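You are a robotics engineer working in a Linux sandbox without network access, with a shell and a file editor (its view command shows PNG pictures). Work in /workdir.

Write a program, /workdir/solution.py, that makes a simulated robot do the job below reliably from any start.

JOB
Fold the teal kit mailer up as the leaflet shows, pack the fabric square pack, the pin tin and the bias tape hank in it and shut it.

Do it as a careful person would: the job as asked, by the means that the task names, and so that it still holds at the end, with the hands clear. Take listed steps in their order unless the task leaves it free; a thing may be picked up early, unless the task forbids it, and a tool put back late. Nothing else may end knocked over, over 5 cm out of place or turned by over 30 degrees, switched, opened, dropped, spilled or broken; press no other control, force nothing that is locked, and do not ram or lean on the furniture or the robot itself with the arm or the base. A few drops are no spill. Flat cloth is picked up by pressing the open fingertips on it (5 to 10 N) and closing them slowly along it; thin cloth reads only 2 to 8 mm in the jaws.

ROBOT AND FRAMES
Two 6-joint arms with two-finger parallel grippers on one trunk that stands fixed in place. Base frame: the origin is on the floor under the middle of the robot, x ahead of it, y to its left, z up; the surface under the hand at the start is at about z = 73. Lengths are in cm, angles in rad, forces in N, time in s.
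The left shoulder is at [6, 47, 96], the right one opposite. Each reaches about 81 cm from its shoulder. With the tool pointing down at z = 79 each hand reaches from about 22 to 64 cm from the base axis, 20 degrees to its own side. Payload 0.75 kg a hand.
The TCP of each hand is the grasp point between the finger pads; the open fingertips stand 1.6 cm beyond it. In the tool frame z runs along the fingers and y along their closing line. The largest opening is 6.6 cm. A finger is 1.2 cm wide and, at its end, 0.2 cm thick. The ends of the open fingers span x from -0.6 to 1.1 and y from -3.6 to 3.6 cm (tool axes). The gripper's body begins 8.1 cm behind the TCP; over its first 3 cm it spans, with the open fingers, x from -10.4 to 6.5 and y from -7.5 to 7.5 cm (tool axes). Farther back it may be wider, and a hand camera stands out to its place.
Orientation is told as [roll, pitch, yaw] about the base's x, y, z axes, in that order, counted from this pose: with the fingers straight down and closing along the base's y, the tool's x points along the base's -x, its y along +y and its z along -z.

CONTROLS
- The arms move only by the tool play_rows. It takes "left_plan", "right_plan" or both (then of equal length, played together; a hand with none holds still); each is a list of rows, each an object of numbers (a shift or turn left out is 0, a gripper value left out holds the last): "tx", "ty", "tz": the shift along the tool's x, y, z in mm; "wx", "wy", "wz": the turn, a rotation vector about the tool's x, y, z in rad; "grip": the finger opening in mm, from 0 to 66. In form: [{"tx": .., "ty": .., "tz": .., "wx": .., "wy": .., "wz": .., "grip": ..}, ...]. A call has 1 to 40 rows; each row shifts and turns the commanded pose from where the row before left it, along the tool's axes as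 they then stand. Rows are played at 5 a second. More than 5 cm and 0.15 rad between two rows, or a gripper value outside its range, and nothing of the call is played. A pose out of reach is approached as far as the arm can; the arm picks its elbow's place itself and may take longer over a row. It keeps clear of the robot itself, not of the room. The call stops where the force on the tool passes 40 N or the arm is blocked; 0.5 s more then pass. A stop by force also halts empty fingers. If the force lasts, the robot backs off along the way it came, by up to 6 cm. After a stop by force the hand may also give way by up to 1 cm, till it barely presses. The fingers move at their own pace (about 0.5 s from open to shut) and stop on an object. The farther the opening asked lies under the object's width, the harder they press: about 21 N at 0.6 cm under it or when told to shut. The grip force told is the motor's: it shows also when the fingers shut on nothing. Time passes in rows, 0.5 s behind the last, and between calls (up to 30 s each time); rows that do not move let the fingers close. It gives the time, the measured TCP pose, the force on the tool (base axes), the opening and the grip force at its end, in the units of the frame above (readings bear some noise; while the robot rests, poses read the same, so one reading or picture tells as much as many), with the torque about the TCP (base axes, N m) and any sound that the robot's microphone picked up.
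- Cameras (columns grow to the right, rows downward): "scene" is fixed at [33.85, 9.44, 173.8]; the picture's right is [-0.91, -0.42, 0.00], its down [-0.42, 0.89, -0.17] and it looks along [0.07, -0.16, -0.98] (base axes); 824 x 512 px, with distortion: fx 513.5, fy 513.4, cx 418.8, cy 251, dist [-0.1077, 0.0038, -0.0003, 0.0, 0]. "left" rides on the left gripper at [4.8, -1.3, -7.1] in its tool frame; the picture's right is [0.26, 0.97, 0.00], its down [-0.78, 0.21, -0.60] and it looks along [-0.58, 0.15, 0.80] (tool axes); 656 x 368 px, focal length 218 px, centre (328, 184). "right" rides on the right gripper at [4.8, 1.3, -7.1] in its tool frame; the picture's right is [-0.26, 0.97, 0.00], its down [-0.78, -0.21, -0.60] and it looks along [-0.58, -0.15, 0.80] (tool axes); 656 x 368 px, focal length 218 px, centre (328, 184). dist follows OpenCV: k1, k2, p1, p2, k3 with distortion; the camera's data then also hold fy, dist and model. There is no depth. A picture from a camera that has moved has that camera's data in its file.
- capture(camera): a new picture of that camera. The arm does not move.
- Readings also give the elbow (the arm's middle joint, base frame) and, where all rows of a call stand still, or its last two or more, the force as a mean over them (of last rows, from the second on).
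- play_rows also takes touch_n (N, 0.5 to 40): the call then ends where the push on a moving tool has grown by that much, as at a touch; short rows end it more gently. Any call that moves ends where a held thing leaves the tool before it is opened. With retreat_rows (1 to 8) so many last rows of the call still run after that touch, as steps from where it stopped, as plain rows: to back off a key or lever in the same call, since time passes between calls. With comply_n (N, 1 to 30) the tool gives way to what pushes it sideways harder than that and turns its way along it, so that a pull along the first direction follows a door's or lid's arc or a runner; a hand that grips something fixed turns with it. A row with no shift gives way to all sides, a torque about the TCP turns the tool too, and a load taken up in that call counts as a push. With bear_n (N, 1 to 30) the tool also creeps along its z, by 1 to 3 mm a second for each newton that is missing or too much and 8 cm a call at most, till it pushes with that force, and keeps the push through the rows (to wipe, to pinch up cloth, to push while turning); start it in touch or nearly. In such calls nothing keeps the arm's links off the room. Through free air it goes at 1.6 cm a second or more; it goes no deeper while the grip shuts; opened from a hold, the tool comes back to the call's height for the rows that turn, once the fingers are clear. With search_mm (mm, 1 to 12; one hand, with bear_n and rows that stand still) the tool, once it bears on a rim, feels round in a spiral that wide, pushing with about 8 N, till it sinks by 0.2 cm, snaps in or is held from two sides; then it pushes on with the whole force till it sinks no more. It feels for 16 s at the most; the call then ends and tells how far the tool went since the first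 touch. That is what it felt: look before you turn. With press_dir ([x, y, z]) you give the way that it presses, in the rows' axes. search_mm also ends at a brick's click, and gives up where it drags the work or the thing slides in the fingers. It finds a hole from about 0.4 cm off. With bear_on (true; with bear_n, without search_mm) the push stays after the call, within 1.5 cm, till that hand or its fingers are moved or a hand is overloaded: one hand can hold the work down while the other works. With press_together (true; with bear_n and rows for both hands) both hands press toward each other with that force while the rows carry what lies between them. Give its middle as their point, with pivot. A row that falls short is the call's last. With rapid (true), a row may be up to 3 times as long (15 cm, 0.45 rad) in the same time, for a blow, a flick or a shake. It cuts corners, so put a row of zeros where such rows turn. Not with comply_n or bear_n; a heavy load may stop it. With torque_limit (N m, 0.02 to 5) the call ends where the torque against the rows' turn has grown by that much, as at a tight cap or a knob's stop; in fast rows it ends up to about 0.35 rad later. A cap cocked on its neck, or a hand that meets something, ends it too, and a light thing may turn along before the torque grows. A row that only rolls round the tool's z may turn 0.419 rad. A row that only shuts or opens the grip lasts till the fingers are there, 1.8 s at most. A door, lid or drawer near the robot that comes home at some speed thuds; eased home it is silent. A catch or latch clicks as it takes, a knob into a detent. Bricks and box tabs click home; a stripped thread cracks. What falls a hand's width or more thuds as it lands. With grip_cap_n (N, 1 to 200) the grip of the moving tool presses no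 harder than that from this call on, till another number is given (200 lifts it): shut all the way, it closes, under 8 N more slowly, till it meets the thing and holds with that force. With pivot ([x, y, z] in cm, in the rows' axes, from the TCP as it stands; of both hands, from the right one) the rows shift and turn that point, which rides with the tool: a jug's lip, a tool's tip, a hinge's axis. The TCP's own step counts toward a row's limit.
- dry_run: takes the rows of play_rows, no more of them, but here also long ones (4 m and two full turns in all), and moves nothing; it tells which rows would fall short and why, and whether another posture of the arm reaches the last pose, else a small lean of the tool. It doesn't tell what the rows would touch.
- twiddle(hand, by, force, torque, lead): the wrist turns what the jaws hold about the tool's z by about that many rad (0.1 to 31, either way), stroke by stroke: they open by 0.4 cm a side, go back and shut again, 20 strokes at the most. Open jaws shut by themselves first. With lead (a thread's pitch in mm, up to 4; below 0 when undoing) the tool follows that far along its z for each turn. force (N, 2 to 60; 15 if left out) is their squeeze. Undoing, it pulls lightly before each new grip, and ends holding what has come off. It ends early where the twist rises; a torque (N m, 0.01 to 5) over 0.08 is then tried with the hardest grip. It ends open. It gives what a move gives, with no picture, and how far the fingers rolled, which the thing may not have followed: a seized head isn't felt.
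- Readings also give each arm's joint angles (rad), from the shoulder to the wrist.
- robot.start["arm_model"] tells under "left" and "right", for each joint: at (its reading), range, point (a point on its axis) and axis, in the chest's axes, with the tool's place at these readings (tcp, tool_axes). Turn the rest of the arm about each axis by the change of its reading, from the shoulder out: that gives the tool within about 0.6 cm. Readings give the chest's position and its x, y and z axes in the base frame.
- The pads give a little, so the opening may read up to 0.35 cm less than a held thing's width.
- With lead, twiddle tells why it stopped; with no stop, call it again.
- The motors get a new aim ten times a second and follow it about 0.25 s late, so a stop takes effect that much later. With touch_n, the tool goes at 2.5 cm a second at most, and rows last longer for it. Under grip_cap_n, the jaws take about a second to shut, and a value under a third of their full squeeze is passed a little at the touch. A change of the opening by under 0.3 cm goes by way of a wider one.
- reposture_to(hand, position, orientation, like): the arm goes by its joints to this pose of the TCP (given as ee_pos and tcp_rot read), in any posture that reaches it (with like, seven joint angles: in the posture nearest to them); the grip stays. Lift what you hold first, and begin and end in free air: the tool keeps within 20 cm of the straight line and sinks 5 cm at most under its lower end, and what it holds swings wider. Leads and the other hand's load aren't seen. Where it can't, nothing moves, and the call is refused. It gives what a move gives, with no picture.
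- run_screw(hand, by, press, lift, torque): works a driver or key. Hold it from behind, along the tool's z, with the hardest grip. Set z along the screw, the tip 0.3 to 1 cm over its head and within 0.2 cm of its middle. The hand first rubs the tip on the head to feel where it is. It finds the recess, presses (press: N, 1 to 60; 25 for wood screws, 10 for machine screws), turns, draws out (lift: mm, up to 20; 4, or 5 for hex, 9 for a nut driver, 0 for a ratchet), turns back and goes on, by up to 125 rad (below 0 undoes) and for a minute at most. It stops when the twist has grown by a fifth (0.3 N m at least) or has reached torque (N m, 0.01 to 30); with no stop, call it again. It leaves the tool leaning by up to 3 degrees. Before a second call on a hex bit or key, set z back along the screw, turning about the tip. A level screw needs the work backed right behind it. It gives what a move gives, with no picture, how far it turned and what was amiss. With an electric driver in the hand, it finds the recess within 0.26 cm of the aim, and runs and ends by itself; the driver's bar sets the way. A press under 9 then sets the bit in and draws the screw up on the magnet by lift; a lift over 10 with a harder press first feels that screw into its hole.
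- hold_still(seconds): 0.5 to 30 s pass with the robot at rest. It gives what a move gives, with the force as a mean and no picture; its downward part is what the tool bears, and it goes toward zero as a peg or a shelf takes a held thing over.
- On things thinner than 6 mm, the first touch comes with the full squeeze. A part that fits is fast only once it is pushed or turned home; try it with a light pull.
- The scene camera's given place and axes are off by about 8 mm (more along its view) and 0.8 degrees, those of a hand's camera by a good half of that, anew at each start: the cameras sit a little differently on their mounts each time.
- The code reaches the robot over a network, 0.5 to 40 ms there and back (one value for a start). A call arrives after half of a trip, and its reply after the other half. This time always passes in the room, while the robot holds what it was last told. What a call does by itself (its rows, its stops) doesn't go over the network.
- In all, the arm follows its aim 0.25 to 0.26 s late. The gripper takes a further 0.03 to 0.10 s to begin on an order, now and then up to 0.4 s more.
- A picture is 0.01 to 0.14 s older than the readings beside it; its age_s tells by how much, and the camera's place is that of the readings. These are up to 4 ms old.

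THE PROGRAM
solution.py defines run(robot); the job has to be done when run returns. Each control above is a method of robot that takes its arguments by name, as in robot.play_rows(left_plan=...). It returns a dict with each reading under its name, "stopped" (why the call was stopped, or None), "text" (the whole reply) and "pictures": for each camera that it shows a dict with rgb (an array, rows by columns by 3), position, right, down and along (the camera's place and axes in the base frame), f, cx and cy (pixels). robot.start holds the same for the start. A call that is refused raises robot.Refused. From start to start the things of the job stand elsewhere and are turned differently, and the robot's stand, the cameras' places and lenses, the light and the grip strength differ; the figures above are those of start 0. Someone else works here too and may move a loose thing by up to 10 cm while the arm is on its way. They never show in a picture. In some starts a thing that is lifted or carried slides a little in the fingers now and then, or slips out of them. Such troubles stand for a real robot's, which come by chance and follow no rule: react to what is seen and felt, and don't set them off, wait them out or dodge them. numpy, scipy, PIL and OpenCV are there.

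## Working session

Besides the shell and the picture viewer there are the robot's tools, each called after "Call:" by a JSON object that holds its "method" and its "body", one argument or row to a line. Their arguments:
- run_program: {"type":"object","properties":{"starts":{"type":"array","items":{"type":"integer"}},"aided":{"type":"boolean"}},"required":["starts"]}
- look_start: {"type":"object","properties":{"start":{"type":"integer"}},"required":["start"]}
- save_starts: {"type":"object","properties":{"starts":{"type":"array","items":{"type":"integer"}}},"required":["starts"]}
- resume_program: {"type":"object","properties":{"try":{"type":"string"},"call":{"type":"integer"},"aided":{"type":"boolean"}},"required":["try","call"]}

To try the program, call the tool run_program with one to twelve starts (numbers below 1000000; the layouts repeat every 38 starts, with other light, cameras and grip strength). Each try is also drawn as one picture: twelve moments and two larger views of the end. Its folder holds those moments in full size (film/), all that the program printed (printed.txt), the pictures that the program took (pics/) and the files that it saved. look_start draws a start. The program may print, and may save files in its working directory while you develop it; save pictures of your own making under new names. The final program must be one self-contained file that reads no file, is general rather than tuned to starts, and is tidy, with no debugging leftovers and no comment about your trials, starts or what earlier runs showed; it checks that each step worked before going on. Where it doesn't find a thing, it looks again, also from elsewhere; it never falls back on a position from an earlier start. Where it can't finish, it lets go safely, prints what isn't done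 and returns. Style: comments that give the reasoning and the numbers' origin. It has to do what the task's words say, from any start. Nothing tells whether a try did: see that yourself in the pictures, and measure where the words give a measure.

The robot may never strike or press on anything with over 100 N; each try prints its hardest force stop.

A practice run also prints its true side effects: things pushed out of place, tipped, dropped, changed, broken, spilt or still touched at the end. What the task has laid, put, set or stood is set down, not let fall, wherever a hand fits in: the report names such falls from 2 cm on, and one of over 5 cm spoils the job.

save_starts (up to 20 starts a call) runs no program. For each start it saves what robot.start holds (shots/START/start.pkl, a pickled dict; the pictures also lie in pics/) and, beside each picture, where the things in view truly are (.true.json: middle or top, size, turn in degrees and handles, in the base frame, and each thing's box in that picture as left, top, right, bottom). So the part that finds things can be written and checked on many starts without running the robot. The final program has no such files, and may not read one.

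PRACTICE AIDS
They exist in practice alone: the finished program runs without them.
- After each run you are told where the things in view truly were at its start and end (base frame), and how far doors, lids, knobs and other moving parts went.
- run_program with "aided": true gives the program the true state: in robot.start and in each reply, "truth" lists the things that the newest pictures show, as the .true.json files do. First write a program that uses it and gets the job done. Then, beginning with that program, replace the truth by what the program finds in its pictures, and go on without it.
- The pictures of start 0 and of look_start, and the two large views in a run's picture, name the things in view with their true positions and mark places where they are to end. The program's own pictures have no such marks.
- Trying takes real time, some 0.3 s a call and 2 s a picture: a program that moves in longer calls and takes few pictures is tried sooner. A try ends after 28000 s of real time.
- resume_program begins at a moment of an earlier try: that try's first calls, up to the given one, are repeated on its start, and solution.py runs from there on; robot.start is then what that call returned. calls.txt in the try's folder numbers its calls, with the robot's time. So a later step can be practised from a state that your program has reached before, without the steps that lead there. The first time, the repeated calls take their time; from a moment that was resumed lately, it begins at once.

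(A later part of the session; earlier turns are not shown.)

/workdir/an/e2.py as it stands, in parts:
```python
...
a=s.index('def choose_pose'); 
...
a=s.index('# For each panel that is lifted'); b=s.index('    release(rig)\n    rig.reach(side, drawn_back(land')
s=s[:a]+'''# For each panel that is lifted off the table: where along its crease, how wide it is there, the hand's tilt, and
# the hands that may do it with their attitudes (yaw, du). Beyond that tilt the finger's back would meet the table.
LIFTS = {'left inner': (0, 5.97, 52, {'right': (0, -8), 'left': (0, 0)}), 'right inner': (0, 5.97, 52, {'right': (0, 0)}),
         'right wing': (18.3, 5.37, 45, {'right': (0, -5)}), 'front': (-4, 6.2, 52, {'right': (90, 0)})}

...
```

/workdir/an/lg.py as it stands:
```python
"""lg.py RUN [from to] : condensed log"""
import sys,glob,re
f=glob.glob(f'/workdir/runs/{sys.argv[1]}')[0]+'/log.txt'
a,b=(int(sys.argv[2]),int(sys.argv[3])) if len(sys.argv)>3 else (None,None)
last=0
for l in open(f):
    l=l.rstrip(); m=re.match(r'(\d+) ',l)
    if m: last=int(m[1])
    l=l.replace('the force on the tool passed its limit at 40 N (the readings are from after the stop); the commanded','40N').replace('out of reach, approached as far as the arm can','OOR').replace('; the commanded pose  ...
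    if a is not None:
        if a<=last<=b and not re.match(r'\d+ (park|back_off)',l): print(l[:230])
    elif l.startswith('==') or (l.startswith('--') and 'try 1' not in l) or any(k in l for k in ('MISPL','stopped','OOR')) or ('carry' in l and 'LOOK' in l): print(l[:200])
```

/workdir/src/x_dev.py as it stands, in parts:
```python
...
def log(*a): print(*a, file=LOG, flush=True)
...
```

```bash
cd /workdir; python an/lg.py 083_start61; python an/lg.py 083_start61 90 250 | cut -c1-220 | head -150
```

```text
== find the mailer call 0 t 0.0
== lift the left inner panel call 22 t 56.3
29 carry:1161 LOOK s(0.80,0.00) r(0.99,0.00) ok 27.9,-6.5,0.3 err -0.4,0.1,0.3
33 carry:1161 LOOK s(0.80,0.01) r(0.99,0.00) ok 28.0,-2.7,-0.6 err -0.5,0.1,0.4
37 carry:1161 LOOK s(0.80,0.00) r(0.99,0.00) ok 27.5,-4.3,0.8 err -0.4,-0.1,-0.2
-- try 2 call 50
== lift the right inner panel call 60 t 144.7
-- try 2 call 71
== lift the right wing panel call 81 t 199.3
88 carry:1161 LOOK s(0.80,0.00) r(0.99,0.00) ok 27.6,-11.9,4.4 err -0.3,0.0,0.4
92 carry:1161 LOOK s(0.80,0.00) r(0.99,0.00) ok 27.5,-14.6,5.8 err -0.3,0.0,-0.2
-- try 2 call 104
== lift the back wall call 114 t 268.4
121 carry:1161 LOOK s(0.81,0.01) r(0.99,0.00) ok 30.5,-9.4,5.8 err -0.3,0.1,0.8
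== lift the front panel call 138 t 330.0
147 carry:1161 LOOK s(0.84,0.01) r(0.99,0.00) ok 37.7,-10.2,4.0 err -0.2,0.0,-0.0
151 carry:1161 LOOK s(0.85,0.01) r(0.99,0.00) ok 39.2,-11.6,5.4 err -0.2,-0.0,0.4
-- try 2 call 163
-- try 3 call 172
-- try 4 call 181
-- try 5 call 190
-- try 6 call 199
-- try 7 call 208
== stand the back wall up call 217 t 505.8
== stand the front wall up call 232 t 570.9
235 bend:1231 r -12.6,-3.7,0.9 e 0.0,0.0,0.0 F -1,-2,4 g3.66 stopped in row 6 (right hand): the force on the tool passed its limit at 46 N (the readings are from after the stop); the commanded pose is
-- try 2 call 243
252 bend:1227 r -13.2,-6.0,6.9 e 0.0,0.0,0.0 F -3,-3,4 g3.60 right hand OOR: row 5 (row 5: joint 6 at its end (1 is at the shoulder); short by 0.3 cm and 0.07 right hand OOR: row 1 (row 1: joint 6 at 
258 park:970 r -13.8,-8.8,12.4 e 0.0,0.0,0.0 F 5,3,-3 g4.01 right hand OOR: row 1 (row 1: joint 6 at its end (1 is at the shoulder); short by 1.9 cm and 0.15
264 let_go:1145 r -15.0,-11.4,13.9 e 0.0,0.0,0.0 F 6,6,-3 g6.62 right hand OOR: row 4 (row 4: joint 6 at its end (1 is at the shoulder); short by 0.7 cm and 0.0  right hand OOR: row 1 (row 1: joint 6 
266 back_off:1872 r -15.6,-10.7,15.5 e 0.0,0.0,0.0 F -1,1,-3 g3.98 right hand OOR: row 3 (row 3: joint 6 at its end (1 is at the shoulder); short by 1.0 cm and 0.0  right hand OOR: row 1 (row 1: joint
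-- try 3 call 271
278 bend:1227 r -12.9,-6.4,5.4 e 0.0,0.0,0.0 F -5,-4,2 g3.60 right hand OOR: row 2 (row 2: joint 6 at its end (1 is at the shoulder); short by 0.2 cm and 0.05 right hand OOR: row 1 (row 1: joint 6 at 
281 let_go:1145 r -12.4,-7.5,9.3 e -0.2,1.0,-2.0 F 5,6,-6 g4.00 right hand OOR: row 8 (row 8: joint 6 at its end (1 is at the shoulder); short by 1.3 cm and 0.0  right hand OOR: row 1 (row 1: joint 6 
285 park:970 r -12.5,-7.6,9.4 e 0.0,0.0,0.0 F 6,5,-4 g4.00 right hand OOR: row 1 (row 1: joint 6 at its end (1 is at the shoulder); short by 4.2 cm and 0.03
290 let_go:1145 r -13.4,-10.2,11.2 e -0.6,1.0,-3.2 F 7,5,-3 g6.64 right hand OOR: row 5 (row 5: joint 6 at its end (1 is at the shoulder); short by 1.3 cm and 0.0  right hand OOR: row 1 (row 1: joint 
292 park:970 r -13.3,-10.3,11.3 e 0.0,0.0,0.0 F 6,4,-2 g6.64 right hand OOR: row 1 (row 1: joint 6 at its end (1 is at the shoulder); short by 4.8 cm and 0.01
298 let_go:1145 r -13.9,-13.1,13.2 e 0.0,0.0,0.0 F 5,4,-3 g6.64 right hand OOR: row 4 (row 4: joint 6 at its end (1 is at the shoulder); short by 0.7 cm and 0.0  right hand OOR: row 1 (row 1: joint 6 
299 back_off:1872 r -14.0,-12.8,14.5 e 0.0,0.0,0.0 F 6,3,-4 g4.02 right hand OOR: row 2 (row 2: joint 6 at its end (1 is at the shoulder); short by 3.0 cm and 0.01
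-- try 4 call 303
314 bend:1227 r -13.6,-6.7,7.1 e 0.0,0.0,0.0 F 10,2,-3 g3.61 right hand OOR: row 5 (row 5: joint 6 at its end (1 is at the shoulder); short by 0.3 cm and 0.08 right hand OOR: row 1 (row 1: joint 6 at 
315 back_off:1868 r -12.1,-6.3,8.1 e 0.0,0.0,0.0 F 8,3,-0 g3.61 right hand OOR: row 1 (row 1: the arm would meet the robot's body; short by 0.7 cm and 0.14 rad)
322 park:970 r -13.3,-6.1,15.4 e 0.0,0.0,0.0 F 3,4,1 g4.00 right hand OOR: row 1 (row 1: joint 6 at its end (1 is at the shoulder); short by 0.4 cm and 0.01 right hand OOR: row 1 (row 1: joint 6 at it
326 let_go:1145 r -19.4,-3.6,16.9 e 0.0,0.0,0.0 F 3,0,5 g6.59 right hand OOR: row 2 (row 2: joint 6 at its end (1 is at the shoulder); short by 1.9 cm and 0.07
327 back_off:1872 r -22.2,-3.0,18.1 e 0.0,0.0,0.0 F 7,5,-5 g3.99 right hand OOR: row 2 (row 2: joint 6 at its end (1 is at the shoulder); short by 3.9 cm and 0.14
329 park:970 r -26.4,-3.2,19.5 e 0.0,0.0,0.0 F 5,7,-4 g3.99 right hand OOR: row 2 (row 2: joint 6 at its end (1 is at the shoulder); short by 1.9 cm and 0.07
90 carry:1158 r -0.4,-6.6,0.6 e -0.1,0.7,0.3 F 2,2,4 g6.20 |27.8,-14.6,6.0,0.0,0.0|
92 carry:1161 LOOK s(0.80,0.00) r(0.99,0.00) ok 27.5,-14.6,5.8 err -0.3,0.0,-0.2
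93 arrange:1199 r -0.3,-4.0,0.6 e -0.1,0.7,0.3 F -1,0,18 g6.20
94 let_go:1145 r -0.5,-4.3,6.4 e -0.4,0.3,0.1 F -2,-1,-6 g6.22
95 lift:1266 r 18.5,-8.6,2.4 e 0.3,-0.2,0.3 F -8,-3,4 g5.99
96 lift:1267 LOOK r(0.85,0.00) ok 27.6,-14.5,6.0 err -0.2,0.1,-0.0
97 lift:1268 r 18.3,-8.4,1.3 e 0.0,-0.1,-0.0 F -8,-3,3 g5.99
98 lift:1269 r 18.3,-8.3,0.9 e -0.0,-0.8,0.3 F -16,-10,18 g6.14
99 lift:1272 r 18.3,-8.4,0.6 e -0.1,-0.3,0.2 F -3,-3,24 g5.96
100 lift:1274 r 18.3,-8.0,0.6 e -0.0,0.1,0.2 F -2,-2,25 g5.24
101 lift:1282 r 18.3,-8.3,0.7 e -0.0,0.2,0.3 F 6,6,13 g5.12 RW=25
102 lift:1285 r 17.8,-6.6,4.7 e -0.1,-0.0,-0.2 F -1,-1,-6 g6.54 RW=17
104 lift:1286 LOOK s(0.83,0.01) r(0.82,0.00) ok 27.5,-14.4,5.8 err -0.3,0.2,-0.2 [RW=17]
-- try 2 call 104
105 lift:1266 r 17.9,-8.7,3.7 e -0.1,-0.1,-0.2 F 7,4,0 g5.60
106 lift:1267 LOOK r(0.84,0.00) ok 27.6,-14.5,6.1 err -0.2,0.1,0.1
107 lift:1268 r 18.2,-8.6,1.7 e -0.0,0.0,0.2 F -12,-3,4 g5.60
108 lift:1269 r 18.3,-7.6,0.8 e 0.0,-0.1,-0.1 F -10,-5,3 g5.60
109 lift:1272 r 18.5,-7.6,0.5 e 0.2,0.1,0.1 F -3,-1,21 g5.61
110 lift:1274 r 18.4,-7.6,0.5 e 0.1,0.1,0.1 F -0,1,21 g5.51
111 lift:1282 r 18.5,-7.9,0.6 e 0.2,-0.2,0.2 F 7,5,11 g4.82 RW=34
112 lift:1285 r 17.9,-6.3,5.1 e 0.1,0.0,-0.0 F -1,-0,-6 g6.60 |27.6,-14.4,6.0,0.1,0.0| RW=28
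114 lift:1286 LOOK s(0.84,0.01) r(0.83,0.00) ok 27.4,-14.3,6.8 err -0.2,0.1,0.8 [RW=27]
== lift the back wall call 114 t 268.4
-- try 1 call 114
115 press_on:1091 r -0.0,-3.0,3.4 e -0.0,0.0,0.1 F -0,2,4 g6.20
116 press_on:1092 LOOK r(0.99,0.00) ok 27.4,-14.3,6.8 err -0.2,0.1,0.8
117 press_on:1093 r 0.0,-2.9,1.4 e 0.0,0.1,0.1 F 3,0,3 g6.20
118 press_on:1094 r -0.0,-2.9,0.5 e -0.0,0.1,0.2 F -3,-3,25 g6.16
119 carry:1158 r 4.0,2.5,0.5 e 0.3,-0.1,0.2 F -5,-4,18 g6.22 |30.8,-9.5,5.0,0.0,0.0|
121 carry:1161 LOOK s(0.81,0.01) r(0.99,0.00) ok 30.5,-9.4,5.8 err -0.3,0.1,0.8
122 arrange:1199 r 0.4,-1.9,0.5 e 0.3,-0.0,0.2 F -4,-2,20 g6.17
123 let_go:1145 r 0.3,-2.1,6.1 e 0.3,-0.2,-0.2 F -0,-1,-7 g6.21
125 press_on:1091 l 0.2,16.9,3.1 e 0.2,0.1,-0.0 F -2,6,5 g6.18
126 press_on:1092 LOOK l(0.98,0.00) ok 30.9,-9.2,5.7 err 0.1,0.3,0.7
127 press_on:1093 l 0.1,15.9,1.4 e 0.1,0.1,-0.0 F -3,5,5 g6.18
128 press_on:1094 l 0.1,15.3,0.7 e 0.1,0.0,0.1 F -1,4,22 g6.19
129 swing_lid:1310 r 18.4,-15.5,3.9 e -0.1,0.0,-0.1 F 3,-0,4 g6.61 H -0,4,23
130 swing_lid:1311 LOOK r(0.93,0.00) ok 30.6,-9.5,5.6 err -0.2,0.1,0.6
131 swing_lid:1314 r 18.2,-10.7,2.2 e -0.2,0.1,-0.3 F 4,1,2 g1.03 H -2,3,23 |30.8,-9.6,5.0,0.3,1.0| RW=34
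132 swing_lid:1318 r 18.2,-10.1,2.6 e -0.2,0.5,-0.0 F -12,0,5 g0.21 H -1,3,24 RW=42
133 swing_lid:1323 r 7.7,-11.2,12.8 e 0.0,0.2,0.0 F 5,4,1 g0.20 H -2,2,22 |30.2,-9.8,3.0,0.5,1.0| LT=2 RW=10 LO=-2 L=9
135 swing_lid:1325 r 13.9,-11.0,9.6 e -0.3,0.1,-0.2 F -12,-2,5 g0.21 H -1,1,23 |30.2,-9.8,3.0,0.5,3.0| LT=0 RW=22 LO=2 LFE=2 L=6 B=35
136 let_go:1145 r 13.4,-15.5,11.8 e -0.1,0.1,-0.1 F 10,1,-7 g3.99 H -2,4,24 |30.2,-9.8,3.0,0.1,0.0| LO=-0 L=1
138 swing_lid:1327 LOOK s(0.85,0.01) r(0.94,0.00) ok 30.1,-9.8,3.9 err -0.1,-0.0,0.9 [B=35]
== lift the front panel call 138 t 330.0
-- try 1 call 138
139 let_go:1145 l 0.0,18.8,5.5 e -0.2,-0.0,-0.2 F 3,-6,-7 g6.19
141 press_on:1091 r 0.1,-3.1,3.4 e 0.1,-0.1,0.1 F 2,0,3 g6.20
142 press_on:1092 LOOK r(0.99,0.00) ok 30.1,-9.9,3.8 err -0.2,0.0,-0.2
143 press_on:1093 r -0.1,-3.2,1.3 e -0.1,-0.2,0.0 F 1,-1,3 g6.20
144 press_on:1094 r 0.1,-3.0,0.5 e 0.1,0.0,0.2 F -2,-3,22 g6.20
145 carry:1158 r 8.4,-4.1,0.5 e -0.6,0.9,0.2 F -5,1,15 g6.17 |37.9,-10.2,4.0,0.0,0.0| B=30
147 carry:1161 LOOK s(0.84,0.01) r(0.99,0.00) ok 37.7,-10.2,4.0 err -0.2,0.0,-0.0
148 arrange:1199 r 0.8,-3.4,0.4 e -0.6,0.9,0.1 F 0,4,17 g6.17
149 carry:1158 r 3.3,-6.0,0.5 e -0.5,1.0,0.2 F -2,1,17 g6.23 |39.4,-11.6,5.0,0.0,0.0|
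151 carry:1161 LOOK s(0.85,0.01) r(0.99,0.00) ok 39.2,-11.6,5.4 err -0.2,-0.0,0.4
152 arrange:1199 r 1.7,-4.4,0.5 e -0.5,1.1,0.2 F -0,3,17 g6.23
153 let_go:1145 r 1.9,-5.1,6.3 e -0.2,0.4,0.0 F 0,1,-5 g6.21
154 lift:1266 r -5.8,-4.2,2.0 e 0.2,-0.2,-0.2 F 1,1,3 g6.60
155 lift:1267 LOOK r(0.98,0.01) ok 39.1,-11.4,5.2 err -0.3,0.2,0.2
156 lift:1268 r -5.8,-4.1,1.3 e 0.1,-0.1,0.0 F -5,-7,4 g6.60
157 lift:1269 r -5.7,-3.7,0.7 e -0.7,0.2,0.1 F -15,-9,15 g6.61
158 lift:1272 r -5.7,-3.9,0.4 e -0.2,0.1,0.1 F -1,2,21 g6.60
159 lift:1274 r -5.6,-3.9,0.4 e -0.1,0.1,0.1 F 1,3,21 g6.12 |39.2,-11.7,5.0,0.1,0.0|
160 lift:1282 r -5.8,-3.9,0.5 e -0.0,0.1,0.2 F 5,2,11 g6.02 F=28
161 lift:1285 r -3.5,-4.1,4.8 e 0.1,-0.0,0.0 F -2,-1,-6 g6.57 F=22
163 lift:1286 LOOK s(0.84,0.01) r(0.99,0.00) ok 38.9,-11.5,5.2 err -0.3,0.1,0.2 [F=21]
-- try 2 call 163
164 lift:1266 r -6.0,-3.9,4.4 e 0.0,0.1,0.0 F 2,1,3 g6.31
165 lift:1267 LOOK r(0.98,0.00) ok 39.0,-11.4,5.2 err -0.2,0.2,0.2
166 lift:1268 r -6.0,-4.1,1.5 e 0.1,-0.1,0.0 F 2,1,3 g6.31
167 lift:1269 r -5.0,-3.9,0.9 e -0.0,0.1,0.0 F -8,-6,4 g6.31
168 lift:1272 r -5.0,-3.9,0.4 e -0.0,0.1,0.1 F -1,0,24 g6.28
169 lift:1274 r -4.2,-4.0,0.5 e 0.8,-0.0,0.1 F 3,0,17 g4.23 F=48
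170 lift:1285 r -6.1,-4.0,5.2 e -0.1,0.0,-0.1 F -0,-1,-6 g6.59 |38.9,-11.8,5.0,0.1,0.0| F=23
172 lift:1286 LOOK s(0.84,0.01) r(0.98,0.00) ok 38.7,-11.6,4.8 err -0.2,0.2,-0.2
-- try 3 call 172
173 lift:1266 r -6.2,-3.9,4.4 e -0.1,0.1,-0.0 F 1,0,4 g6.33
174 lift:1267 LOOK r(0.98,0.00) ok 38.7,-11.6,4.8 err -0.2,0.2,-0.2
175 lift:1268 r -6.1,-3.9,1.6 e -0.1,0.1,0.2 F 3,1,3 g6.33
176 lift:1269 r -5.0,-4.0,0.7 e -0.0,-0.0,-0.1 F -8,-5,3 g6.33
177 lift:1272 r -4.9,-3.9,0.4 e 0.1,0.1,0.1 F -2,1,23 g6.29 |39.1,-11.7,5.0,0.0,0.0|
178 lift:1274 r -4.0,-4.1,0.5 e 1.0,-0.1,0.1 F 5,2,17 g3.89 |38.8,-11.8,5.0,0.0,0.0| F=52
179 lift:1285 r -6.1,-4.1,5.2 e 0.1,-0.1,-0.1 F 1,-1,-7 g6.58 |38.6,-12.0,5.0,0.0,0.0| F=24
181 lift:1286 LOOK s(0.84,0.01) r(0.98,0.00) ok 38.4,-11.8,4.7 err -0.2,0.2,-0.3
-- try 4 call 181
182 lift:1266 r -6.0,-4.0,4.5 e 0.0,-0.0,-0.0 F 1,2,4 g6.19
183 lift:1267 LOOK r(0.98,0.00) ok 38.4,-11.8,4.7 err -0.2,0.2,-0.3
184 lift:1268 r -6.0,-4.1,1.5 e 0.0,-0.1,0.0 F 1,2,3 g6.19
185 lift:1269 r -5.1,-3.9,0.8 e -0.1,0.1,-0.1 F -8,-5,4 g6.19 F=23
186 lift:1272 r -5.0,-3.8,0.4 e 0.1,0.1,0.1 F 1,0,20 g6.18 |38.8,-11.9,5.0,0.0,0.0|
187 lift:1274 r -4.2,-3.9,0.5 e 0.9,0.0,0.1 F 3,-1,17 g3.96 |38.4,-12.0,5.0,0.0,0.0| F=50
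188 lift:1285 r -6.3,-4.0,5.2 e -0.1,-0.0,-0.1 F -2,-1,-6 g6.59 F=24
190 lift:1286 LOOK s(0.84,0.01) r(0.98,0.00) ok 38.1,-11.9,4.5 err -0.2,0.2,0.5
-- try 5 call 190
191 lift:1266 r -6.1,-4.0,4.6 e -0.0,0.0,-0.0 F -1,2,4 g6.20
192 lift:1267 LOOK r(0.98,0.00) ok 38.1,-11.9,4.6 err -0.2,0.2,0.6
193 lift:1268 r -5.9,-3.9,1.6 e 0.2,0.1,0.1 F 1,2,3 g6.20
194 lift:1269 r -5.0,-3.9,0.9 e -0.1,0.1,0.0 F -7,-6,3 g6.20
195 lift:1272 r -5.0,-3.9,0.4 e 0.0,0.1,0.1 F -3,-2,21 g6.17
196 lift:1274 r -4.1,-4.0,0.5 e 0.9,-0.0,0.1 F 4,-1,18 g3.73 |38.0,-12.1,5.0,0.0,0.0| F=54
197 lift:1285 r -6.3,-4.0,5.2 e 0.0,0.0,-0.1 F -1,-2,-5 g6.60 F=26
199 lift:1286 LOOK s(0.84,0.01) r(0.98,0.00) ok 37.7,-12.0,4.7 err -0.2,0.2,-0.3
-- try 6 call 199
200 lift:1266 r -6.1,-3.9,4.7 e -0.0,0.1,0.0 F 1,3,4 g6.11
201 lift:1267 LOOK r(0.98,0.00) ok 37.7,-12.0,4.7 err -0.2,0.2,-0.3
202 lift:1268 r -6.1,-4.0,1.5 e -0.1,-0.0,0.1 F 2,2,3 g6.11
203 lift:1269 r -4.9,-4.0,0.8 e 0.0,0.0,-0.1 F -5,-3,4 g6.08 |38.2,-12.1,5.0,0.1,0.0| F=22
204 lift:1272 r -4.8,-3.8,0.4 e 0.2,0.2,0.1 F 2,4,21 g6.06
205 lift:1274 r -4.1,-4.0,0.4 e 0.8,-0.0,0.1 F 4,2,19 g3.64 |37.8,-12.3,5.0,0.0,0.0| F=53
206 lift:1285 r -6.2,-4.1,5.2 e 0.0,0.0,-0.1 F -1,-2,-6 g6.59 |37.6,-12.4,4.0,0.0,0.0| F=26
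208 lift:1286 LOOK s(0.84,0.01) r(0.98,0.00) ok 37.3,-12.2,4.1 err -0.3,0.2,0.1
-- try 7 call 208
209 lift:1266 r -6.1,-4.1,4.7 e -0.1,-0.0,-0.0 F -1,2,3 g6.09
210 lift:1267 LOOK r(0.98,0.00) ok 37.3,-12.2,4.1 err -0.3,0.2,0.1
211 lift:1268 r -6.0,-4.0,1.6 e 0.0,-0.0,0.1 F 2,2,3 g6.09
212 lift:1269 r -5.0,-3.9,0.9 e -0.1,0.1,0.0 F -8,-6,4 g6.09 F=24
213 lift:1272 r -4.9,-3.8,0.4 e 0.1,0.1,0.1 F -0,0,24 g6.11
214 lift:1274 r -4.2,-4.0,0.5 e 0.9,-0.0,0.1 F 6,2,17 g3.34 |37.3,-12.5,5.0,0.0,0.0| F=55
215 lift:1285 r -6.3,-3.9,5.3 e 0.1,0.1,-0.0 F -0,-2,-6 g6.61 |37.0,-12.5,4.0,0.0,0.0| F=28
217 lift:1286 LOOK s(0.84,0.01) r(0.98,0.00) ok 36.8,-12.3,3.9 err -0.2,0.2,-0.1
== stand the back wall up call 217 t 505.8
-- try 1 call 217
219 press_on:1091 l -0.1,16.8,3.3 e -0.1,-0.0,0.1 F -5,6,4 g6.21
220 press_on:1092 LOOK l(0.97,0.00) ok 37.1,-12.3,4.0 err 0.1,0.2,0.0
221 press_on:1093 l 0.1,15.8,1.5 e 0.1,0.0,0.0 F -5,7,4 g6.21
222 press_on:1094 l 0.1,15.4,0.7 e 0.1,0.1,0.1 F -1,1,26 g6.21
223 swing_lid:1310 r 17.7,-16.1,9.7 e 0.2,0.1,-0.1 F 4,-1,3 g4.03 H -0,2,26
224 swing_lid:1311 LOOK r(0.93,0.00) ok 36.9,-12.6,4.0 err -0.1,-0.1,-0.0
225 swing_lid:1316 r 16.2,-11.4,7.2 e -0.1,0.1,-0.2 F 2,-1,2 g1.98 H 1,2,26
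226 swing_lid:1318 r 15.7,-10.9,8.3 e 0.0,0.2,-0.0 F 17,1,-5 g0.18 H 0,2,27 RW=29
227 swing_lid:1323 r -4.4,-11.3,8.4 e 0.2,0.1,0.5 F 1,-3,8 g0.19 H 0,1,25 RW=-12 LBE=-2 RBE=-3
229 swing_lid:1325 r 6.7,-11.4,13.0 e -0.1,0.1,0.1 F -10,-0,2 g0.18 H -1,2,26 RW=9 RBE=-1
230 let_go:1145 r 6.4,-15.7,15.5 e 0.0,0.1,-0.0 F 9,-0,-5 g3.96 H -1,2,25 RW=6
232 swing_lid:1327 LOOK s(0.80,0.01) r(0.62,0.01) ok 36.8,-12.7,4.1 err -0.2,-0.2,0.1 [B=83]
== stand the front wall up call 232 t 570.9
-- try 1 call 232
233 bend:1227 r -12.2,-4.1,3.1 e 0.2,-0.2,-0.1 F 3,1,3 g3.59 H -0,2,26 B=82
234 bend:1228 LOOK r(0.99,0.01) ok 36.7,-12.8,3.8 err -0.3,-0.3,-0.2
235 bend:1231 r -12.6,-3.7,0.9 e 0.0,0.0,0.0 F -1,-2,4 g3.66 stopped in row 6 (right hand): the force on the tool passed its limit at 46 N (the readings are from after the stop); the commanded pose is  F=0
237 let_go:1145 r -10.2,-4.9,6.1 e -0.2,-0.1,-0.4 F 0,1,-7 g4.01 F=10
239 let_go:1145 l 0.3,18.8,5.7 e -0.1,0.1,-0.3 F 6,-8,-6 g6.20
242 find_mailer:1836 LOOK s(0.82,0.00) ok 36.8,-12.6,4.0 err -0.2,-0.1,-0.0 [F=8]
-- try 2 call 243
244 press_on:1091 l 0.4,17.0,3.2 e 0.4,0.1,0.0 F -4,6,5 g6.18
245 press_on:1092 LOOK l(0.98,0.00) ok 37.1,-12.5,3.8 err 0.1,0.0,-0.2
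246 press_on:1093 l 0.1,15.8,1.5 e 0.1,-0.0,0.0 F -5,6,4 g6.18
247 press_on:1094 l 0.3,15.3,0.7 e 0.3,-0.0,0.1 F -0,1,23 g6.18
```

```bash
cd /workdir; cat src/d_arms.py src/e_plan.py; cat an/rim.py
```

```text
# ---------------------------------------------------------------- moving

TIP = vec(.4, 0, 1.48)  # the middle between the fingertips' ends, as the hand cameras and touches show it
OPEN, SHUT = 6.6, 0.

# The soft joints, fitted to readings of free moves: how far each sags (rad) under a unit of the
# arm's own weight, its friction's dead band (rad), and how far it gives (rad per N cm).
SAG = vec(0, 8.4, 5.7, 28.6, 15.9, 25.7) / 1000
DEAD_BAND, DEAD_BAND_PER_SAG = vec(4.5, 0, 8.1, 3, 3.2, 7) / 1000, vec(0, .66, .15, 0, 0, 0)
GIVE = vec(5.5, 4.6, 4.6, 18, 15, 40) / 1e5


class Setback(Exception):
    """A step has gone wrong. It may be tried again after a fresh look."""


@dataclass
class Way:
    """A waypoint in the mailer's frame for the tool point `at`. Axes and grip (cm) left out stay as they are."""
    point: tuple
    axes: np.ndarray = None
    grip: float = None
    at: tuple = tuple(TIP)
    push: tuple = (0, 0, 0)                    # the force (N) that the point is to exert there
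    folds: dict = field(default_factory=dict)  # crease angles that will have changed by then
    touching: tuple = ()                       # panels that may lie against the working finger
    slack: float = 30.                         # by how many degrees the planner may readily turn the hand
    loose: bool = False                        # whether it may also shift the point

    def __post_init__(self):
        self.point, self.at, self.push = vec(*self.point), vec(*self.at), vec(*self.push)

    def but(self, **changes):
        return replace(self, **changes)

    def tcp(self):
        return self.point - self.axes @ self.at


class Arm:
    """Turns true tool poses into rows, making up for reading errors, sag and friction."""

    def __init__(self, side, reading, tracker):
        self.side, self.tracker = side, tracker
        self.read = self.goal = read_joints(side, reading)  # where the joints are, and are meant to be
        self.lag, self.push, self.grip = np.zeros(6), np.zeros(3), OPEN
        self.aim = self.goal - self.sag(self.goal)          # what the controller is believed to be told
        self.hold = self.grasp = None                       # its kind of hold on the mailer, and that hold's waypoint
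        self.load = 0.                                      # the radius of what it carries

    def pose(self, joints=None):
        """True TCP and tool axes at these readings (by default the ones meant)."""
        return forward(self.side, (self.goal if joints is None else joints) + self.tracker.offsets(self.side))[:2]

    def sag(self, joints):
        _, tool, points, axes = forward(self.side, joints)
        levers = (np.outer([1.81, 1.81, 0, 0, 0, 0], points[2] - points[1])
                  + np.outer([1.28, 1.28, 1.28, 0, 0, 0], points[3] - points[2]) + tool @ vec(-1.5, 0, 10))
        return SAG * (axes * np.cross(levers, -Z)).sum(1) / 30

    def expand(self, ways, frame, step):
        """Even steps through the waypoints: TCP, axes, grip and push, in the base frame."""
        origin, basis = frame
        (tcp, axes), push, grip, steps, joints = self.pose(), self.push, self.grip, [], self.goal
        for way in ways:
            start, end = tcp + axes @ way.at, origin + basis @ way.point
            twist = np.zeros(3) if way.axes is None else rotvec_of(axes.T @ basis @ way.axes)
            grip = grip if way.grip is None else way.grip
            last = axes @ spin(twist)
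            before, joints = joints, inverse(self.side, end - last @ way.at, last, joints)
            count = int(np.ceil(max(np.linalg.norm(end - start) / step - .05, np.linalg.norm(twist) / .115, .5,
                                    np.linalg.norm(basis @ way.push - push) / 4, np.abs(joints - before).max() / .2)))
            for share in np.arange(1, count + 1) / count:
                now = axes @ spin(share * twist)
                steps.append((start + share * (end - start) - now @ way.at, now, grip,
                              push + share * (basis @ way.push - push)))
            tcp, axes, _, push = steps[-1]
        return steps

    def row(self, tcp, axes, grip, push):
        offsets = self.tracker.offsets(self.side)
        goal = inverse(self.side, tcp, axes, self.goal + offsets) - offsets
        sag = self.sag(goal)
        band = DEAD_BAND + DEAD_BAND_PER_SAG * np.abs(sag)
        # A joint trails by its dead band. At a reversal the command crosses that band six times as fast as
        # the joint is to move, so it neither dwells there nor jumps back and forth.
        _, _, points, joint_axes = forward(self.side, goal)
        levers = GIVE[:, None] * np.cross(joint_axes, tcp + axes @ TIP - points)
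        lag = np.clip(self.lag - 6 * (goal - self.goal + levers @ (push - self.push)), -band, band)
        give = levers @ push
        aim = goal - sag - lag + give
        (old, old_axes), (new, new_axes) = forward(self.side, self.aim)[:2], forward(self.side, aim)[:2]
        shift, twist = old_axes.T @ (new - old) * 10, rotvec_of(old_axes.T @ new_axes)
        excess = max(np.linalg.norm(shift) / 49, np.linalg.norm(twist) / .148)
        if excess > 1:  # over the limits of a row: the next one makes up for the rest
            shift, twist = shift / excess, twist / excess
            aim = inverse(self.side, old + old_axes @ shift / 10, old_axes @ spin(twist), aim)
        self.goal, self.aim, self.lag, self.push, self.grip = goal, aim, lag, push, grip
        return dict(zip(('tx', 'ty', 'tz', 'wx', 'wy', 'wz', 'grip'), map(float, (*shift, *twist, grip * 10))))

    def relax(self):
        """Mean to be just where the arm is, pushing nowhere, with every joint in the middle of its dead band."""
        self.goal, self.lag, self.push = self.read, np.zeros(6), np.zeros(3)

    def error(self):
        """Where the fingertips are, less where they are meant to be."""
        (tcp, axes), (goal, goal_axes) = self.pose(self.read), self.pose()
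        return tcp - goal + (axes - goal_axes) @ TIP


# ---------------------------------------------------------------- keeping clear

def hand_spheres(side, grip):
    """The hand as spheres in its tool frame: x, y, z, radius, the room that each is to keep, and its finger.
    The sizes are those of the gripper's outline in the pictures."""
    spheres = []
    for sign in (1, -1):
        for depth in (.5, 1.5, 2.6, 4, 5.6, 7.5):
            radius, half_width = .1 + .2 * min(depth, 6.5), .5 + .34 * min(depth, 6.5)
            spheres += [(TIP[0] + k * (half_width - radius), sign * (grip / 2 + radius), TIP[2] - depth,
                         radius, .3, sign) for k in (-1, 0, 1)]
    spheres += [(x, y, -8.9, 1.8, 1.2, 0) for x in (-1.2, 1.6) for y in (-6, -3, 0, 3, 6)]  # the fingers' rail
    spheres += [(4.7, -1.3 * SIDES[side], -8.2, 2, 1, 0),                                     # the camera
                (-8.5, 0, -11.8, 3.3, 1, 0), (-4.5, 0, -12.3, 1.9, 1, 0)]                    # the empty mount
    spheres += [(0, 0, z, 3.4, 1, 0) for z in (-13, -17, -21)]                               # the wrist
    return np.array(spheres)


def arm_spheres(side, tcp, axes, grip, load=0.):
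    """The spheres of the hand, its load and the forearm, in the base frame."""
    elbow, wrist = forward(side, inverse(side, tcp, axes))[2][2:4]
    hand = np.vstack([hand_spheres(side, grip), (*TIP, load, load / 4, 0)])
    hand[:, :3] = tcp + hand[:, :3] @ axes.T
    return np.vstack([hand, [(*(wrist + k * (elbow - wrist)), 3.5, 1, 0) for k in (.2, .4, .6)]])


class Block:
    """An upright box that the hands and the mailer keep clear of. A loose one takes no harm from a slight nudge."""

    def __init__(self, middle, half, yaw=0., loose=False):
        self.middle, self.half, self.axes, self.loose = vec(*middle), vec(*half), turn(Z, yaw), loose

    @classmethod
    def around(cls, points, margin, low, high, loose=False):
        """The smallest block over these points of the table, between two heights above it."""
        middle, size, yaw = cv2.minAreaRect(np.float32(points[:, :2]))
        return cls((*middle, TABLE_Z + (low + high) / 2), (*(vec(*size) / 2 + margin), (high - low) / 2), yaw, loose)

    def distance(self, points, sideways=False):
        """Below 0 it is the shortest way out of the block, or else the way out sideways."""
        beyond = np.abs((points - self.middle) @ self.axes) - self.half
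        depth = np.where(sideways & (beyond[..., 2] < 0), beyond[..., :2].max(-1), beyond.max(-1))
        return np.linalg.norm(np.maximum(beyond, 0), axis=-1) + np.minimum(depth, 0)


# The board that carries the arms, and 1.3 cm more: the robot guards it by its readings, which are off by about that.
PLATE = Block((0, 0, 81), (19.3, 60, 2.5))
RIM_NORMALS = np.array([np.resize(p.normals, (10, 3)) for p in PANELS])
RIM_OFFSETS = np.array([np.resize((p.corners * p.normals).sum(1), 10) for p in PANELS])


def clearance(blocks, points):
    return np.min([block.distance(points) for block in blocks], 0)


def panel_distances(placed, points):
    """From each panel to each point."""
    flat = (points - placed[1][:, None]) @ placed[0]
    beyond = (RIM_NORMALS @ flat.transpose(0, 2, 1) - RIM_OFFSETS[..., None]).max(1)
    return np.hypot(np.maximum(beyond, 0), flat[..., 2] - CARD / 2) - CARD / 2


class Planner:
    """Turns the hand at each waypoint, and shifts the loose ones, till it is clear of everything and in reach."""

    def __init__(self, arm, blocks, other):
        self.side, self.load, self.blocks, self.other = arm.side, arm.load, blocks, other
        self.frame, self.angles = arm.tracker.frame(), arm.tracker.angles()

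    def misfit(self, way, placed, change):
        """By how much each sphere (cm) and each joint (0.1 rad) lacks room."""
        origin, basis = self.frame
        axes = basis @ spin(change[:3]) @ way.axes
        tcp = origin + basis @ (way.point + 10 * change[3:]) - axes @ way.at
        spheres = arm_spheres(self.side, tcp, axes, way.grip, self.load)
        centres, (radius, room, finger) = spheres[:, :3], spheres[:, 3:].T
        distances = panel_distances(placed, centres)
        working = (finger != 0) & (finger * way.at[1] >= 0)
        distances[np.ix_([INDEX[name] for name in way.touching], working)] = np.inf
        apart = cdist(centres, self.other[:, :3]) - self.other[:, 3] - 1
        nearest = np.min([distances.min(0), apart.min(1), centres[:, 2] - TABLE_Z, clearance(self.blocks, centres)], 0)
        lack = (radius + room - nearest) * (way.loose or np.linalg.norm(centres - tcp - axes @ way.at, axis=1) > 1)
        return np.maximum(np.r_[lack, overreach(self.side, tcp, axes)], 0)

    def refine(self, ways):
        """Damped Gauss-Newton over all waypoints."""
        placed = [place_panels(*self.frame, with_folds(self.angles, way.folds)) for way in ways]
        count = len(ways)
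        # Two penalties keep the change small and even: on itself and on its steps from one waypoint to the next.
        firmness = np.ravel([[30 / way.slack] * 3 + [1 if way.loose else 1e3] * 3 for way in ways])
        steps = np.kron(np.diff(np.eye(count), axis=0), np.diag([3.] * 3 + [1.] * 3))
        prior = np.diag(firmness ** 2) + steps.T @ steps

        def misfits(changes):
            return np.array([self.misfit(*k) for k in zip(ways, placed, changes.reshape(-1, 6))])

        changes, damping = np.zeros(6 * count), 3.
        lack = misfits(changes)
        for _ in range(12):
            normal, gradient = prior.copy(), prior @ changes
            for i in np.flatnonzero(lack.any(1)):
                part = slice(6 * i, 6 * i + (6 if ways[i].loose else 3))
                slopes = np.array([self.misfit(ways[i], placed[i], changes[6 * i:6 * i + 6] + nudge) - lack[i]
                                   for nudge in .003 * np.eye(6)[:part.stop - part.start]]) / .003
                normal[part, part] += slopes @ slopes.T
                gradient[part] += slopes @ lack[i]
            for _ in range(4):
                tried = changes - np.linalg.solve(normal + damping * np.eye(len(normal)), gradient)
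                tried_lack = misfits(tried)
                gain = (lack ** 2).sum() + changes @ prior @ changes - (tried_lack ** 2).sum() - tried @ prior @ tried
                damping *= .5 if gain > 0 else 5
                if gain > 0:
                    changes, lack = tried, tried_lack
                    break
            if gain < .003:
                break
        return [way.but(point=way.point + 10 * change[3:], axes=spin(change[:3]) @ way.axes)
                for way, change in zip(ways, changes.reshape(-1, 6))]


SQUARE = 2  # the blank's yaw at which both hands best reach its flaps past the robot's plate


def with_folds(angles, folds):
    angles = angles.copy()
    for name, angle in folds.items():
        angles[INDEX[name]] = angle
    return angles


def outline(angles):
    """Points about 1.6 cm apart along the panels' edges, in the mailer's frame."""
    rotations, shifts = place_panels(np.zeros(3), np.eye(3), angles)
    owner, flat = (column[::4] for column in edge_samples()[:2])
    return np.einsum('nij,nj->ni', rotations[owner], flat) + shifts[owner]


def put(poses, points):
    """Points of the mailer's frame in the base frame, for each of its poses (x, y, yaw)."""
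    x, y = rotated(points[:, 0], points[:, 1], np.radians(poses[:, 2:]))
    return np.stack([x + poses[:, :1], y + poses[:, 1:2], np.broadcast_to(TABLE_Z + points[:, 2], x.shape)], -1)


def crowding(poses, points, blocks):
    """The cost of the mailer lacking 1.2 cm of room, twice the error of its sliding, at each pose."""
    points, cost = put(poses, points), 0
    for block in blocks:
        lack = np.maximum(1.2 - block.distance(points, block.loose).min(1), 0)  # a loose one would be shoved so far
        cost = cost + (np.maximum(.6 * lack, 2.5 * (lack - 1.7)) if block.loose else 3 * lack)
    return cost


def awkwardness(poses, needs, blocks):
    """By how much the hands lack reach or room for their waypoints at each pose of the mailer."""
    lacks, bases = [], Rotation.from_euler('z', poses[:, 2:], degrees=True).as_matrix()
    for side, way in needs:
        spheres = hand_spheres(side, way.grip)
        places = put(poses, np.vstack([way.tcp(), way.tcp() + spheres[:, :3] @ way.axes.T]))
        room = (spheres[:, 3] + spheres[:, 4] - clearance(blocks, places[:, 1:])).max(1)
        reach = overreach(side, places[:, 0], bases @ way.axes).max(1)
        # The planner turns the hand for a fingertip that merely touches a panel, which wins about 2 cm.
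        lacks.append(np.maximum(np.maximum(room, reach) + (-2 if way.touching else .2), 0))
    worst = np.max(lacks, 0)
    return worst + worst ** 2 / 2 + np.mean(lacks, 0)


def suitability(poses, choices, blocks):
    """The awkwardness of each choice of waypoints at each pose. Later choices are makeshifts and cost 1 more."""
    return np.array([awkwardness(poses, needs, blocks) + rank for rank, needs in enumerate(choices)])


def choose_pose(tracker, choices, carriers, bother, blocks, nearest):
    """The pose at which the hands can best do their waypoints, with a free way to it, and the carrier's number.
    Each choice pairs hands with waypoints. Each carrier has such pairs for its hold, and says whether it can turn
    the mailer; bother is the cost of taking each hold. The mailer's middle stays beyond x = nearest."""
    now, shape = tracker.pose(), outline(tracker.angles())
    poses = np.array(list(product(now[0] + np.arange(-21, 22, 1.5), now[1] + np.arange(-36, 37, 1.5),
                                  (now[2], *range(SQUARE - 64, 45, 8)))))
    poses = poses[np.all((poses[:, :2] > (nearest, -32)) & (poses[:, :2] < (44, 3)), 1) | np.all(poses == now, 1)]
    # Till the walls stand it is hard to turn, and only a blank that lies square suits all the steps up to there.
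    askew = np.maximum(np.abs(poses[:, 2] - SQUARE) - 4, 0) * (.008 if tracker.angle('front') > 70 else .2)
    costs = np.abs(poses - now) @ (.04, .04, .012) + askew + crowding(poses, shape, blocks)
    hopeful = (costs < costs.min() + 7) | np.all(poses == now, 1)
    poses, costs = poses[hopeful], costs[hopeful] + suitability(poses[hopeful], choices, blocks).min(0)
    tolls = np.array([cost + awkwardness(now[None], holds, blocks) + awkwardness(poses, holds, blocks)
                      + (0 if turns else 100) * (poses[:, 2] != now[2]) for (holds, turns), cost in zip(carriers, bother)])
    costs += tolls.min(0) * np.any(poses != now, 1)
    # For the best of them, add how much tighter the way is than its ends.
    hopeful = np.argsort(costs)[:400]
    paths, numbers = np.linspace(now, poses[hopeful], 9).reshape(-1, 3), tolls[:, hopeful].argmin(0)
    strains = np.choose(np.tile(numbers, 9), [awkwardness(paths, holds, blocks) for holds, _ in carriers])
    strains = (strains + crowding(paths, shape, blocks)).reshape(9, -1)
    best = np.argmin(costs[hopeful] + np.maximum(strains.max(0) - np.maximum(strains[[0, -1]].max(0), .5), 0))
    return poses[hopeful[best]], numbers[best]


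import sys,re,glob
for f in sorted(glob.glob('/workdir/runs/08[0-9]*/log.txt')):
    L=open(f).read().split('\n'); i=next((k for k,l in enumerate(L) if l.startswith('== shut')),None)
    if i is None: continue
    out=''; n=0
    for l in L[i:]:
        if l.startswith('-- try 4'): break
        b=re.search(r'\|([^|]*)\|',l); b='|'+','.join(b[1].split(',')[:3])+'|' if b else ''
        w=l.split()
        if len(w)<3: continue
        if w[1].startswith('turn_wings') and b: last=b
        if w[1].startswith('press_on'):
            if 'LOOK' in l: out+=f" [{last}] look err {w[7]} "
            elif float(w[3].split(',')[2])<8.4: out+=f"{w[3]} {b} "
        h=re.search(r' H (\S+)',l)
        if h and w[1][:4] in('bend','tuck') and n<9: out+=h[1].split(',')[2]+b+' '; n+=1
    print(f.split('/')[-2],out)
```

```bash
cd /workdir; sed -i "s/out=''; n=0/out=''; n=0; last=''/" an/rim.py; python an/rim.py | cut -c1-330; ls runs | tail -40 | tr '\n' ' '
```

```text
080_start0  [] look err -0.0,-0.1,0.3 -0.9,9.5,7.8  -1.0,8.9,7.1  23 23|42.0,-1.2,-12.0| 23|42.0,-1.2,-12.0| 22 22 22 22 23 23 
080_start1 
080_start12  [] look err 0.1,0.2,0.3 -0.8,9.6,7.9  -1.0,8.8,7.1  23|34.7,-5.0,1.0| 22 22 22|34.7,-5.2,1.0| 23 22 23 22 22 
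080_start33  [] look err -0.4,0.2,-0.1 -1.0,9.8,7.9  -0.9,8.9,7.0  25 25 24 25 24 25 24 23 22 
081_start0  [|35.6,-4.2,8.0|] look err -0.1,-0.1,-0.8 -2.4,9.4,7.9 |35.6,-4.4,8.0| -2.2,8.9,7.1 |35.7,-4.6,8.0| 20 20 20 20|35.6,-4.8,7.0| 20 20|35.8,-4.6,9.0| 19 19 19 
081_start13  [|37.1,-4.8,-2.0|] look err 0.4,0.1,0.5 -2.2,9.5,7.7  -2.1,9.0,7.0 |37.1,-5.0,-2.0| 19 19 17 16 16|37.1,-5.1,-2.0| 14 14|37.2,-5.2,-1.0| 14 15 
081_start18  [|36.5,-2.0,11.0|] look err 0.5,0.0,0.6 -2.5,9.6,7.9  -2.3,9.2,6.7 |36.6,-2.3,11.0| 19 19 18 17|36.6,-2.5,11.0| 16|36.8,-2.4,11.0| 15 15 16 15 
081_start2  [|43.7,-10.7,-10.0|] look err -0.2,-0.1,0.6 -2.2,9.5,7.8  -2.1,9.2,6.9  17 17 18 17 18|43.7,-10.8,-10.0| 17 17 17 18|43.7,-10.9,-10.0| 
081_start22  [|35.4,-2.5,-12.0|] look err 0.8,-0.7,-0.4 -2.3,9.3,7.8  -2.2,9.1,6.9 |35.4,-2.8,-12.0| 20 21 20 19 19 16|35.4,-3.1,-11.0| 16 16 14 
081_start33  [|36.6,-7.3,-3.0|] look err -0.4,0.2,0.2 -2.2,9.5,7.7  -2.2,9.2,6.8 |36.5,-7.6,-3.0| 19 19 19 18 17 17|36.7,-7.6,-2.0| 15 14|36.6,-7.8,-3.0| 15 
081_start5 
082_start59  [|36.4,-1.2,13.0|] look err 0.4,-0.2,0.5 -2.2,9.5,7.9 |36.4,-1.4,13.0| -2.4,9.0,6.8 |36.5,-1.6,13.0| 21 20 20 16 17 16|36.8,-1.6,15.0| 15 14 15 
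082_start66  [|38.5,-1.4,11.0|] look err -0.1,-0.1,0.3 -2.4,9.5,7.8  -2.1,9.0,6.9 |38.6,-1.9,11.0| 19 19 20 18|38.5,-2.1,10.0| 19 19|38.7,-2.0,11.0| 19 16 18 
082_start68  [|35.0,-16.6,15.0|] look err -0.0,-0.1,0.5 -2.1,9.5,7.8 |35.0,-16.8,16.0| -2.2,9.0,7.0  15 16 16 16|35.0,-17.0,15.0| 16|35.2,-16.9,16.0| 16 16 15 16 
082_start75  [|42.2,-9.0,11.0|] look err 0.3,-0.1,-0.2 -2.3,9.5,7.8  -2.3,9.0,6.9  19 19 18 17|42.1,-9.4,9.0| 17 16|42.3,-9.3,11.0| 15 15 15 
083_start104  [|36.3,-3.2,0.0|] look err -0.1,-0.1,0.4 -2.3,9.4,7.8  -2.2,8.9,7.0 |36.3,-3.6,-1.0| 19 21 20 18 19 18 17 16 17 
083_start39  [|32.8,-17.2,12.0|] look err 0.4,0.0,0.4 -2.3,9.5,8.0 |32.8,-17.4,12.0| -2.2,8.8,7.0  19 19 19|32.9,-17.6,12.0| 19 19 18 19 19 18 
083_start47  [|37.4,-11.1,-21.0|] look err 0.4,0.3,1.3 -2.3,9.5,7.8  -2.2,9.1,6.7 |37.3,-11.3,-21.0| 18 18 17  [|37.4,-11.1,-21.0|] look err 0.3,0.3,1.1 -2.2,9.4,7.9 |35.2,-13.9,-22.0| -3.7,9.5,3.9  2 3 3 
083_start49  [|38.6,-7.7,-21.0|] look err 0.2,-0.4,0.2 -2.7,9.6,7.5  -2.0,8.9,7.0  20 20 21 20|38.5,-7.9,-21.0| 19 16|38.9,-8.2,-19.0| 15|38.7,-8.2,-19.0| 14 15 
083_start64  [|39.0,-9.5,-18.0|] look err -0.4,-0.1,0.1 -2.4,9.3,7.7  -2.2,9.1,6.7  19 18 17 18 18 18 17|38.9,-9.7,-17.0| 16 17 
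083_start70  [|36.2,-7.2,-22.0|] look err 0.1,0.1,0.5 -2.3,9.6,8.0  -2.2,9.1,6.9 |36.1,-7.4,-22.0| 21 21 20 18|36.0,-7.6,-22.0| 19 14|36.2,-7.8,-21.0| 2|36.8,-7.9,-21.0| 2 2 
083_start73  [|38.6,-1.8,-11.0|] look err 0.2,0.1,0.0 -2.2,9.4,8.0 |38.6,-2.0,-11.0| -2.3,9.0,6.8 |38.6,-2.2,-11.0| 18 17 18 16|38.4,-2.4,-11.0| 15 14|38.7,-2.4,-10.0| 3|39.2,-2.4,-10.0| 2 1 
070_start12 071_start12 072_start12 073_start12 074_start12 075_start12 076_start12 077_start12 078_start12 079_start12 080_start0 080_start1 080_start12 080_start16 080_start30 080_start33 081_start0 081_start1 081_start12 081_start13 081_start16 081_start18 081_start2 081_start22 081_start30 081_start33 081_start37 081_start5 082_start59 082_start66 082_start68 082_start75 083_start104 083_start39 083_start47 083_start49 083_start61 083_start64 083_start70 083_start73 
```

```bash
cd /workdir; cat > an/lifts.py <<'E'
import re,glob
for f in sorted(glob.glob('/workdir/runs/0[78][0-9]*/log.txt')):
    out=[];cur=None
    for l in open(f):
        if l.startswith('== '):
            cur=[l[12:].split(' panel')[0]] if 'panel' in l else None
            if cur: out.append(cur)
        elif cur is not None:
            w=l.split()
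            if l.startswith('--'): cur.append('/'); k=0
            elif len(w)>3 and w[1].startswith('lift'):
                k+=1
                if 'LOOK' in l:
                    m=re.search(r'\[\w+=(\d+)\]',l)
                    if m: cur.append('->'+m[1])
                elif k>=6:
                    g=re.search(r' g([\d.]+)',l)[1]; a=re.search(r' (?:F|LI|RI|RW)=(-?\d+)',l)
                    if float(g)<6.45: cur.append(g+(':'+a[1] if a else ''))
    for c in out:
        if c.count('/')>2 or c[0]=='front': print(f.split('/')[-2],' '.join(c))
E
python an/lifts.py | cut -c1-200
```

```text
080_start0 left inner / / 5.93 2.12:19 ->19 / 6.42 5.83 5.26:41 ->33
080_start0 right inner / / 5.82 5.75:29 ->20 / 5.84 5.18:42 ->35
080_start0 right wing / / 6.06 5.11 5.12:24 ->17 / 6.19 5.46 4.82:33 ->27
080_start0 front / / 5.96 0.00 ->1 / 6.04 6.03:27 ->20 / 5.72 5.35:42 ->33
080_start1 left inner / 5.97 0.00:8 ->11 / / / 6.07 5.63:35 ->27
080_start1 front / / 6.31 5.99:28 ->19 / 5.78 5.43:41 ->33
080_start12 left inner / / 6.04 2.53:9 ->15 / 5.89 5.36:39 ->32
080_start12 right wing / / 6.26 5.61 5.07:25 ->15 / 6.18 5.45 4.83:32 ->26
080_start12 front / / / / 6.03 6.03:29 ->21 / 5.87 5.37:41 ->34
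080_start16 left inner / / / 6.02 1.35:16 ->16 / 5.93 5.47:38 ->31
080_start16 right wing / / 6.22 5.90 5.72 5.06:24 ->17 / 6.20 5.39 4.76:34 ->27
080_start16 front / / / 3.05 / 3.41 / 3.96
080_start30 left inner / / / 5.89 0.00 ->16 / 5.79 0.00 ->16 / 6.22 0.00 ->16
080_start33 left inner / / / 6.35 5.92 3.52:20 ->20 / 5.81 5.24:42 ->34
080_start33 front / / 6.20 6.03:29 ->21 / 5.63 5.40:40 ->34
081_start0 right wing / / 5.14:25 ->18 / 4.73:32 ->27
081_start0 front / 6.00:28 ->21 / 5.07:44 ->34
081_start1 right inner / 0.00 / 0.00 ->0 /
081_start12 right inner / 0.02 ->0 / 0.06 ->0 / 0.00 ->1 / 0.00 / 0.02 / 5.72:31 ->23 / 5.11:41 ->36
081_start12 right wing / 0.00 ->0 / 0.01 ->1 / 0.01 ->0 / 0.01 ->0 / 0.00 ->0 / 5.06:24 ->15 / 4.87:32 ->26 / 0.24:101 ->56
081_start12 front / 0.00 ->1 / 5.73:28 ->18 / 5.53:38 ->32
081_start13 front / 6.03:28 ->20 / 5.33:41 ->32
081_start18 right inner / 0.00 ->0 / 5.53:30 ->22 / 5.10:41 ->36
081_start18 front / 5.96:28 ->21 / 5.17:44 ->35
081_start2 left inner / 5.77:30 ->18 / / 5.41:38 ->32
081_start2 front / 5.90:28 ->20 / 5.48:39 ->32
081_start22 right wing / 5.06:25 ->15 / 4.89:32 ->26 / 3.96:46 ->34
081_start22 front / 5.97:29 ->22 / 5.36:40 ->33
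081_start33 right inner / 0.00 / 0.00 / 0.01 / 5.78:30 ->21 / 5.22:42 ->36
081_start33 front / 5.97:29 ->22 / 5.46:38 ->33
081_start5 right wing / 0.00 ->0 / 5.06:25 ->14 / 4.88:32 ->26 / 4.22:42 ->33
081_start5 front / 5.83:28 ->22 / 5.48:38 ->32
082_start59 right wing / 5.55 0.00 ->1 / 5.44 5.06:24 ->17 / 5.40 4.78:33 ->27
082_start59 front / 6.06 6.01:28 ->20 / 6.18 5.41:40 ->32
082_start66 left inner / / 6.35 6.22 5.76:30 ->20 / 6.01 5.29:40 ->34
082_start66 front / 6.32 6.29 5.97:29 ->21 / 6.19 5.34:40 ->33
082_start68 front / 6.11 6.01:29 ->22 / 5.97 5.21:43 ->35
082_start75 front / 6.13 6.00:29 ->21 / 6.18 5.34:41 ->33
083_start104 front / 6.15 6.05:29 ->21 / 6.20 5.31:41 ->33
083_start39 right inner / 6.16 0.02 ->1 / 5.83 5.71:30 ->22 / 5.98 5.19:42 ->37
083_start39 front / 6.42 6.05 5.96:29 ->21 / 6.15 5.37:41 ->33
083_start47 front / 6.23 5.97:28 ->21 / 6.22 5.46:39 ->32
083_start49 right wing / 5.37 0.05 ->1 / 5.48 5.11:24 ->17 / 5.54 4.72:33 ->28
083_start49 front / 6.11 6.02:29 ->21 / 6.19 5.33:41 ->33
083_start61 front / 6.12 6.02:28 ->21 / 4.23:48 / 3.89:52 / 3.96:50 / 3.73:54 / 3.64:53 / 3.34:55
083_start64 front / 6.01 5.98:28 ->20 / 6.15 5.37:40 ->33
083_start70 front / 6.09 6.01:28 ->21 / 6.19 5.37:41 ->33
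083_start73 front / 6.38 6.03 6.01:28 ->21 / 6.23 5.48:37 ->32
```

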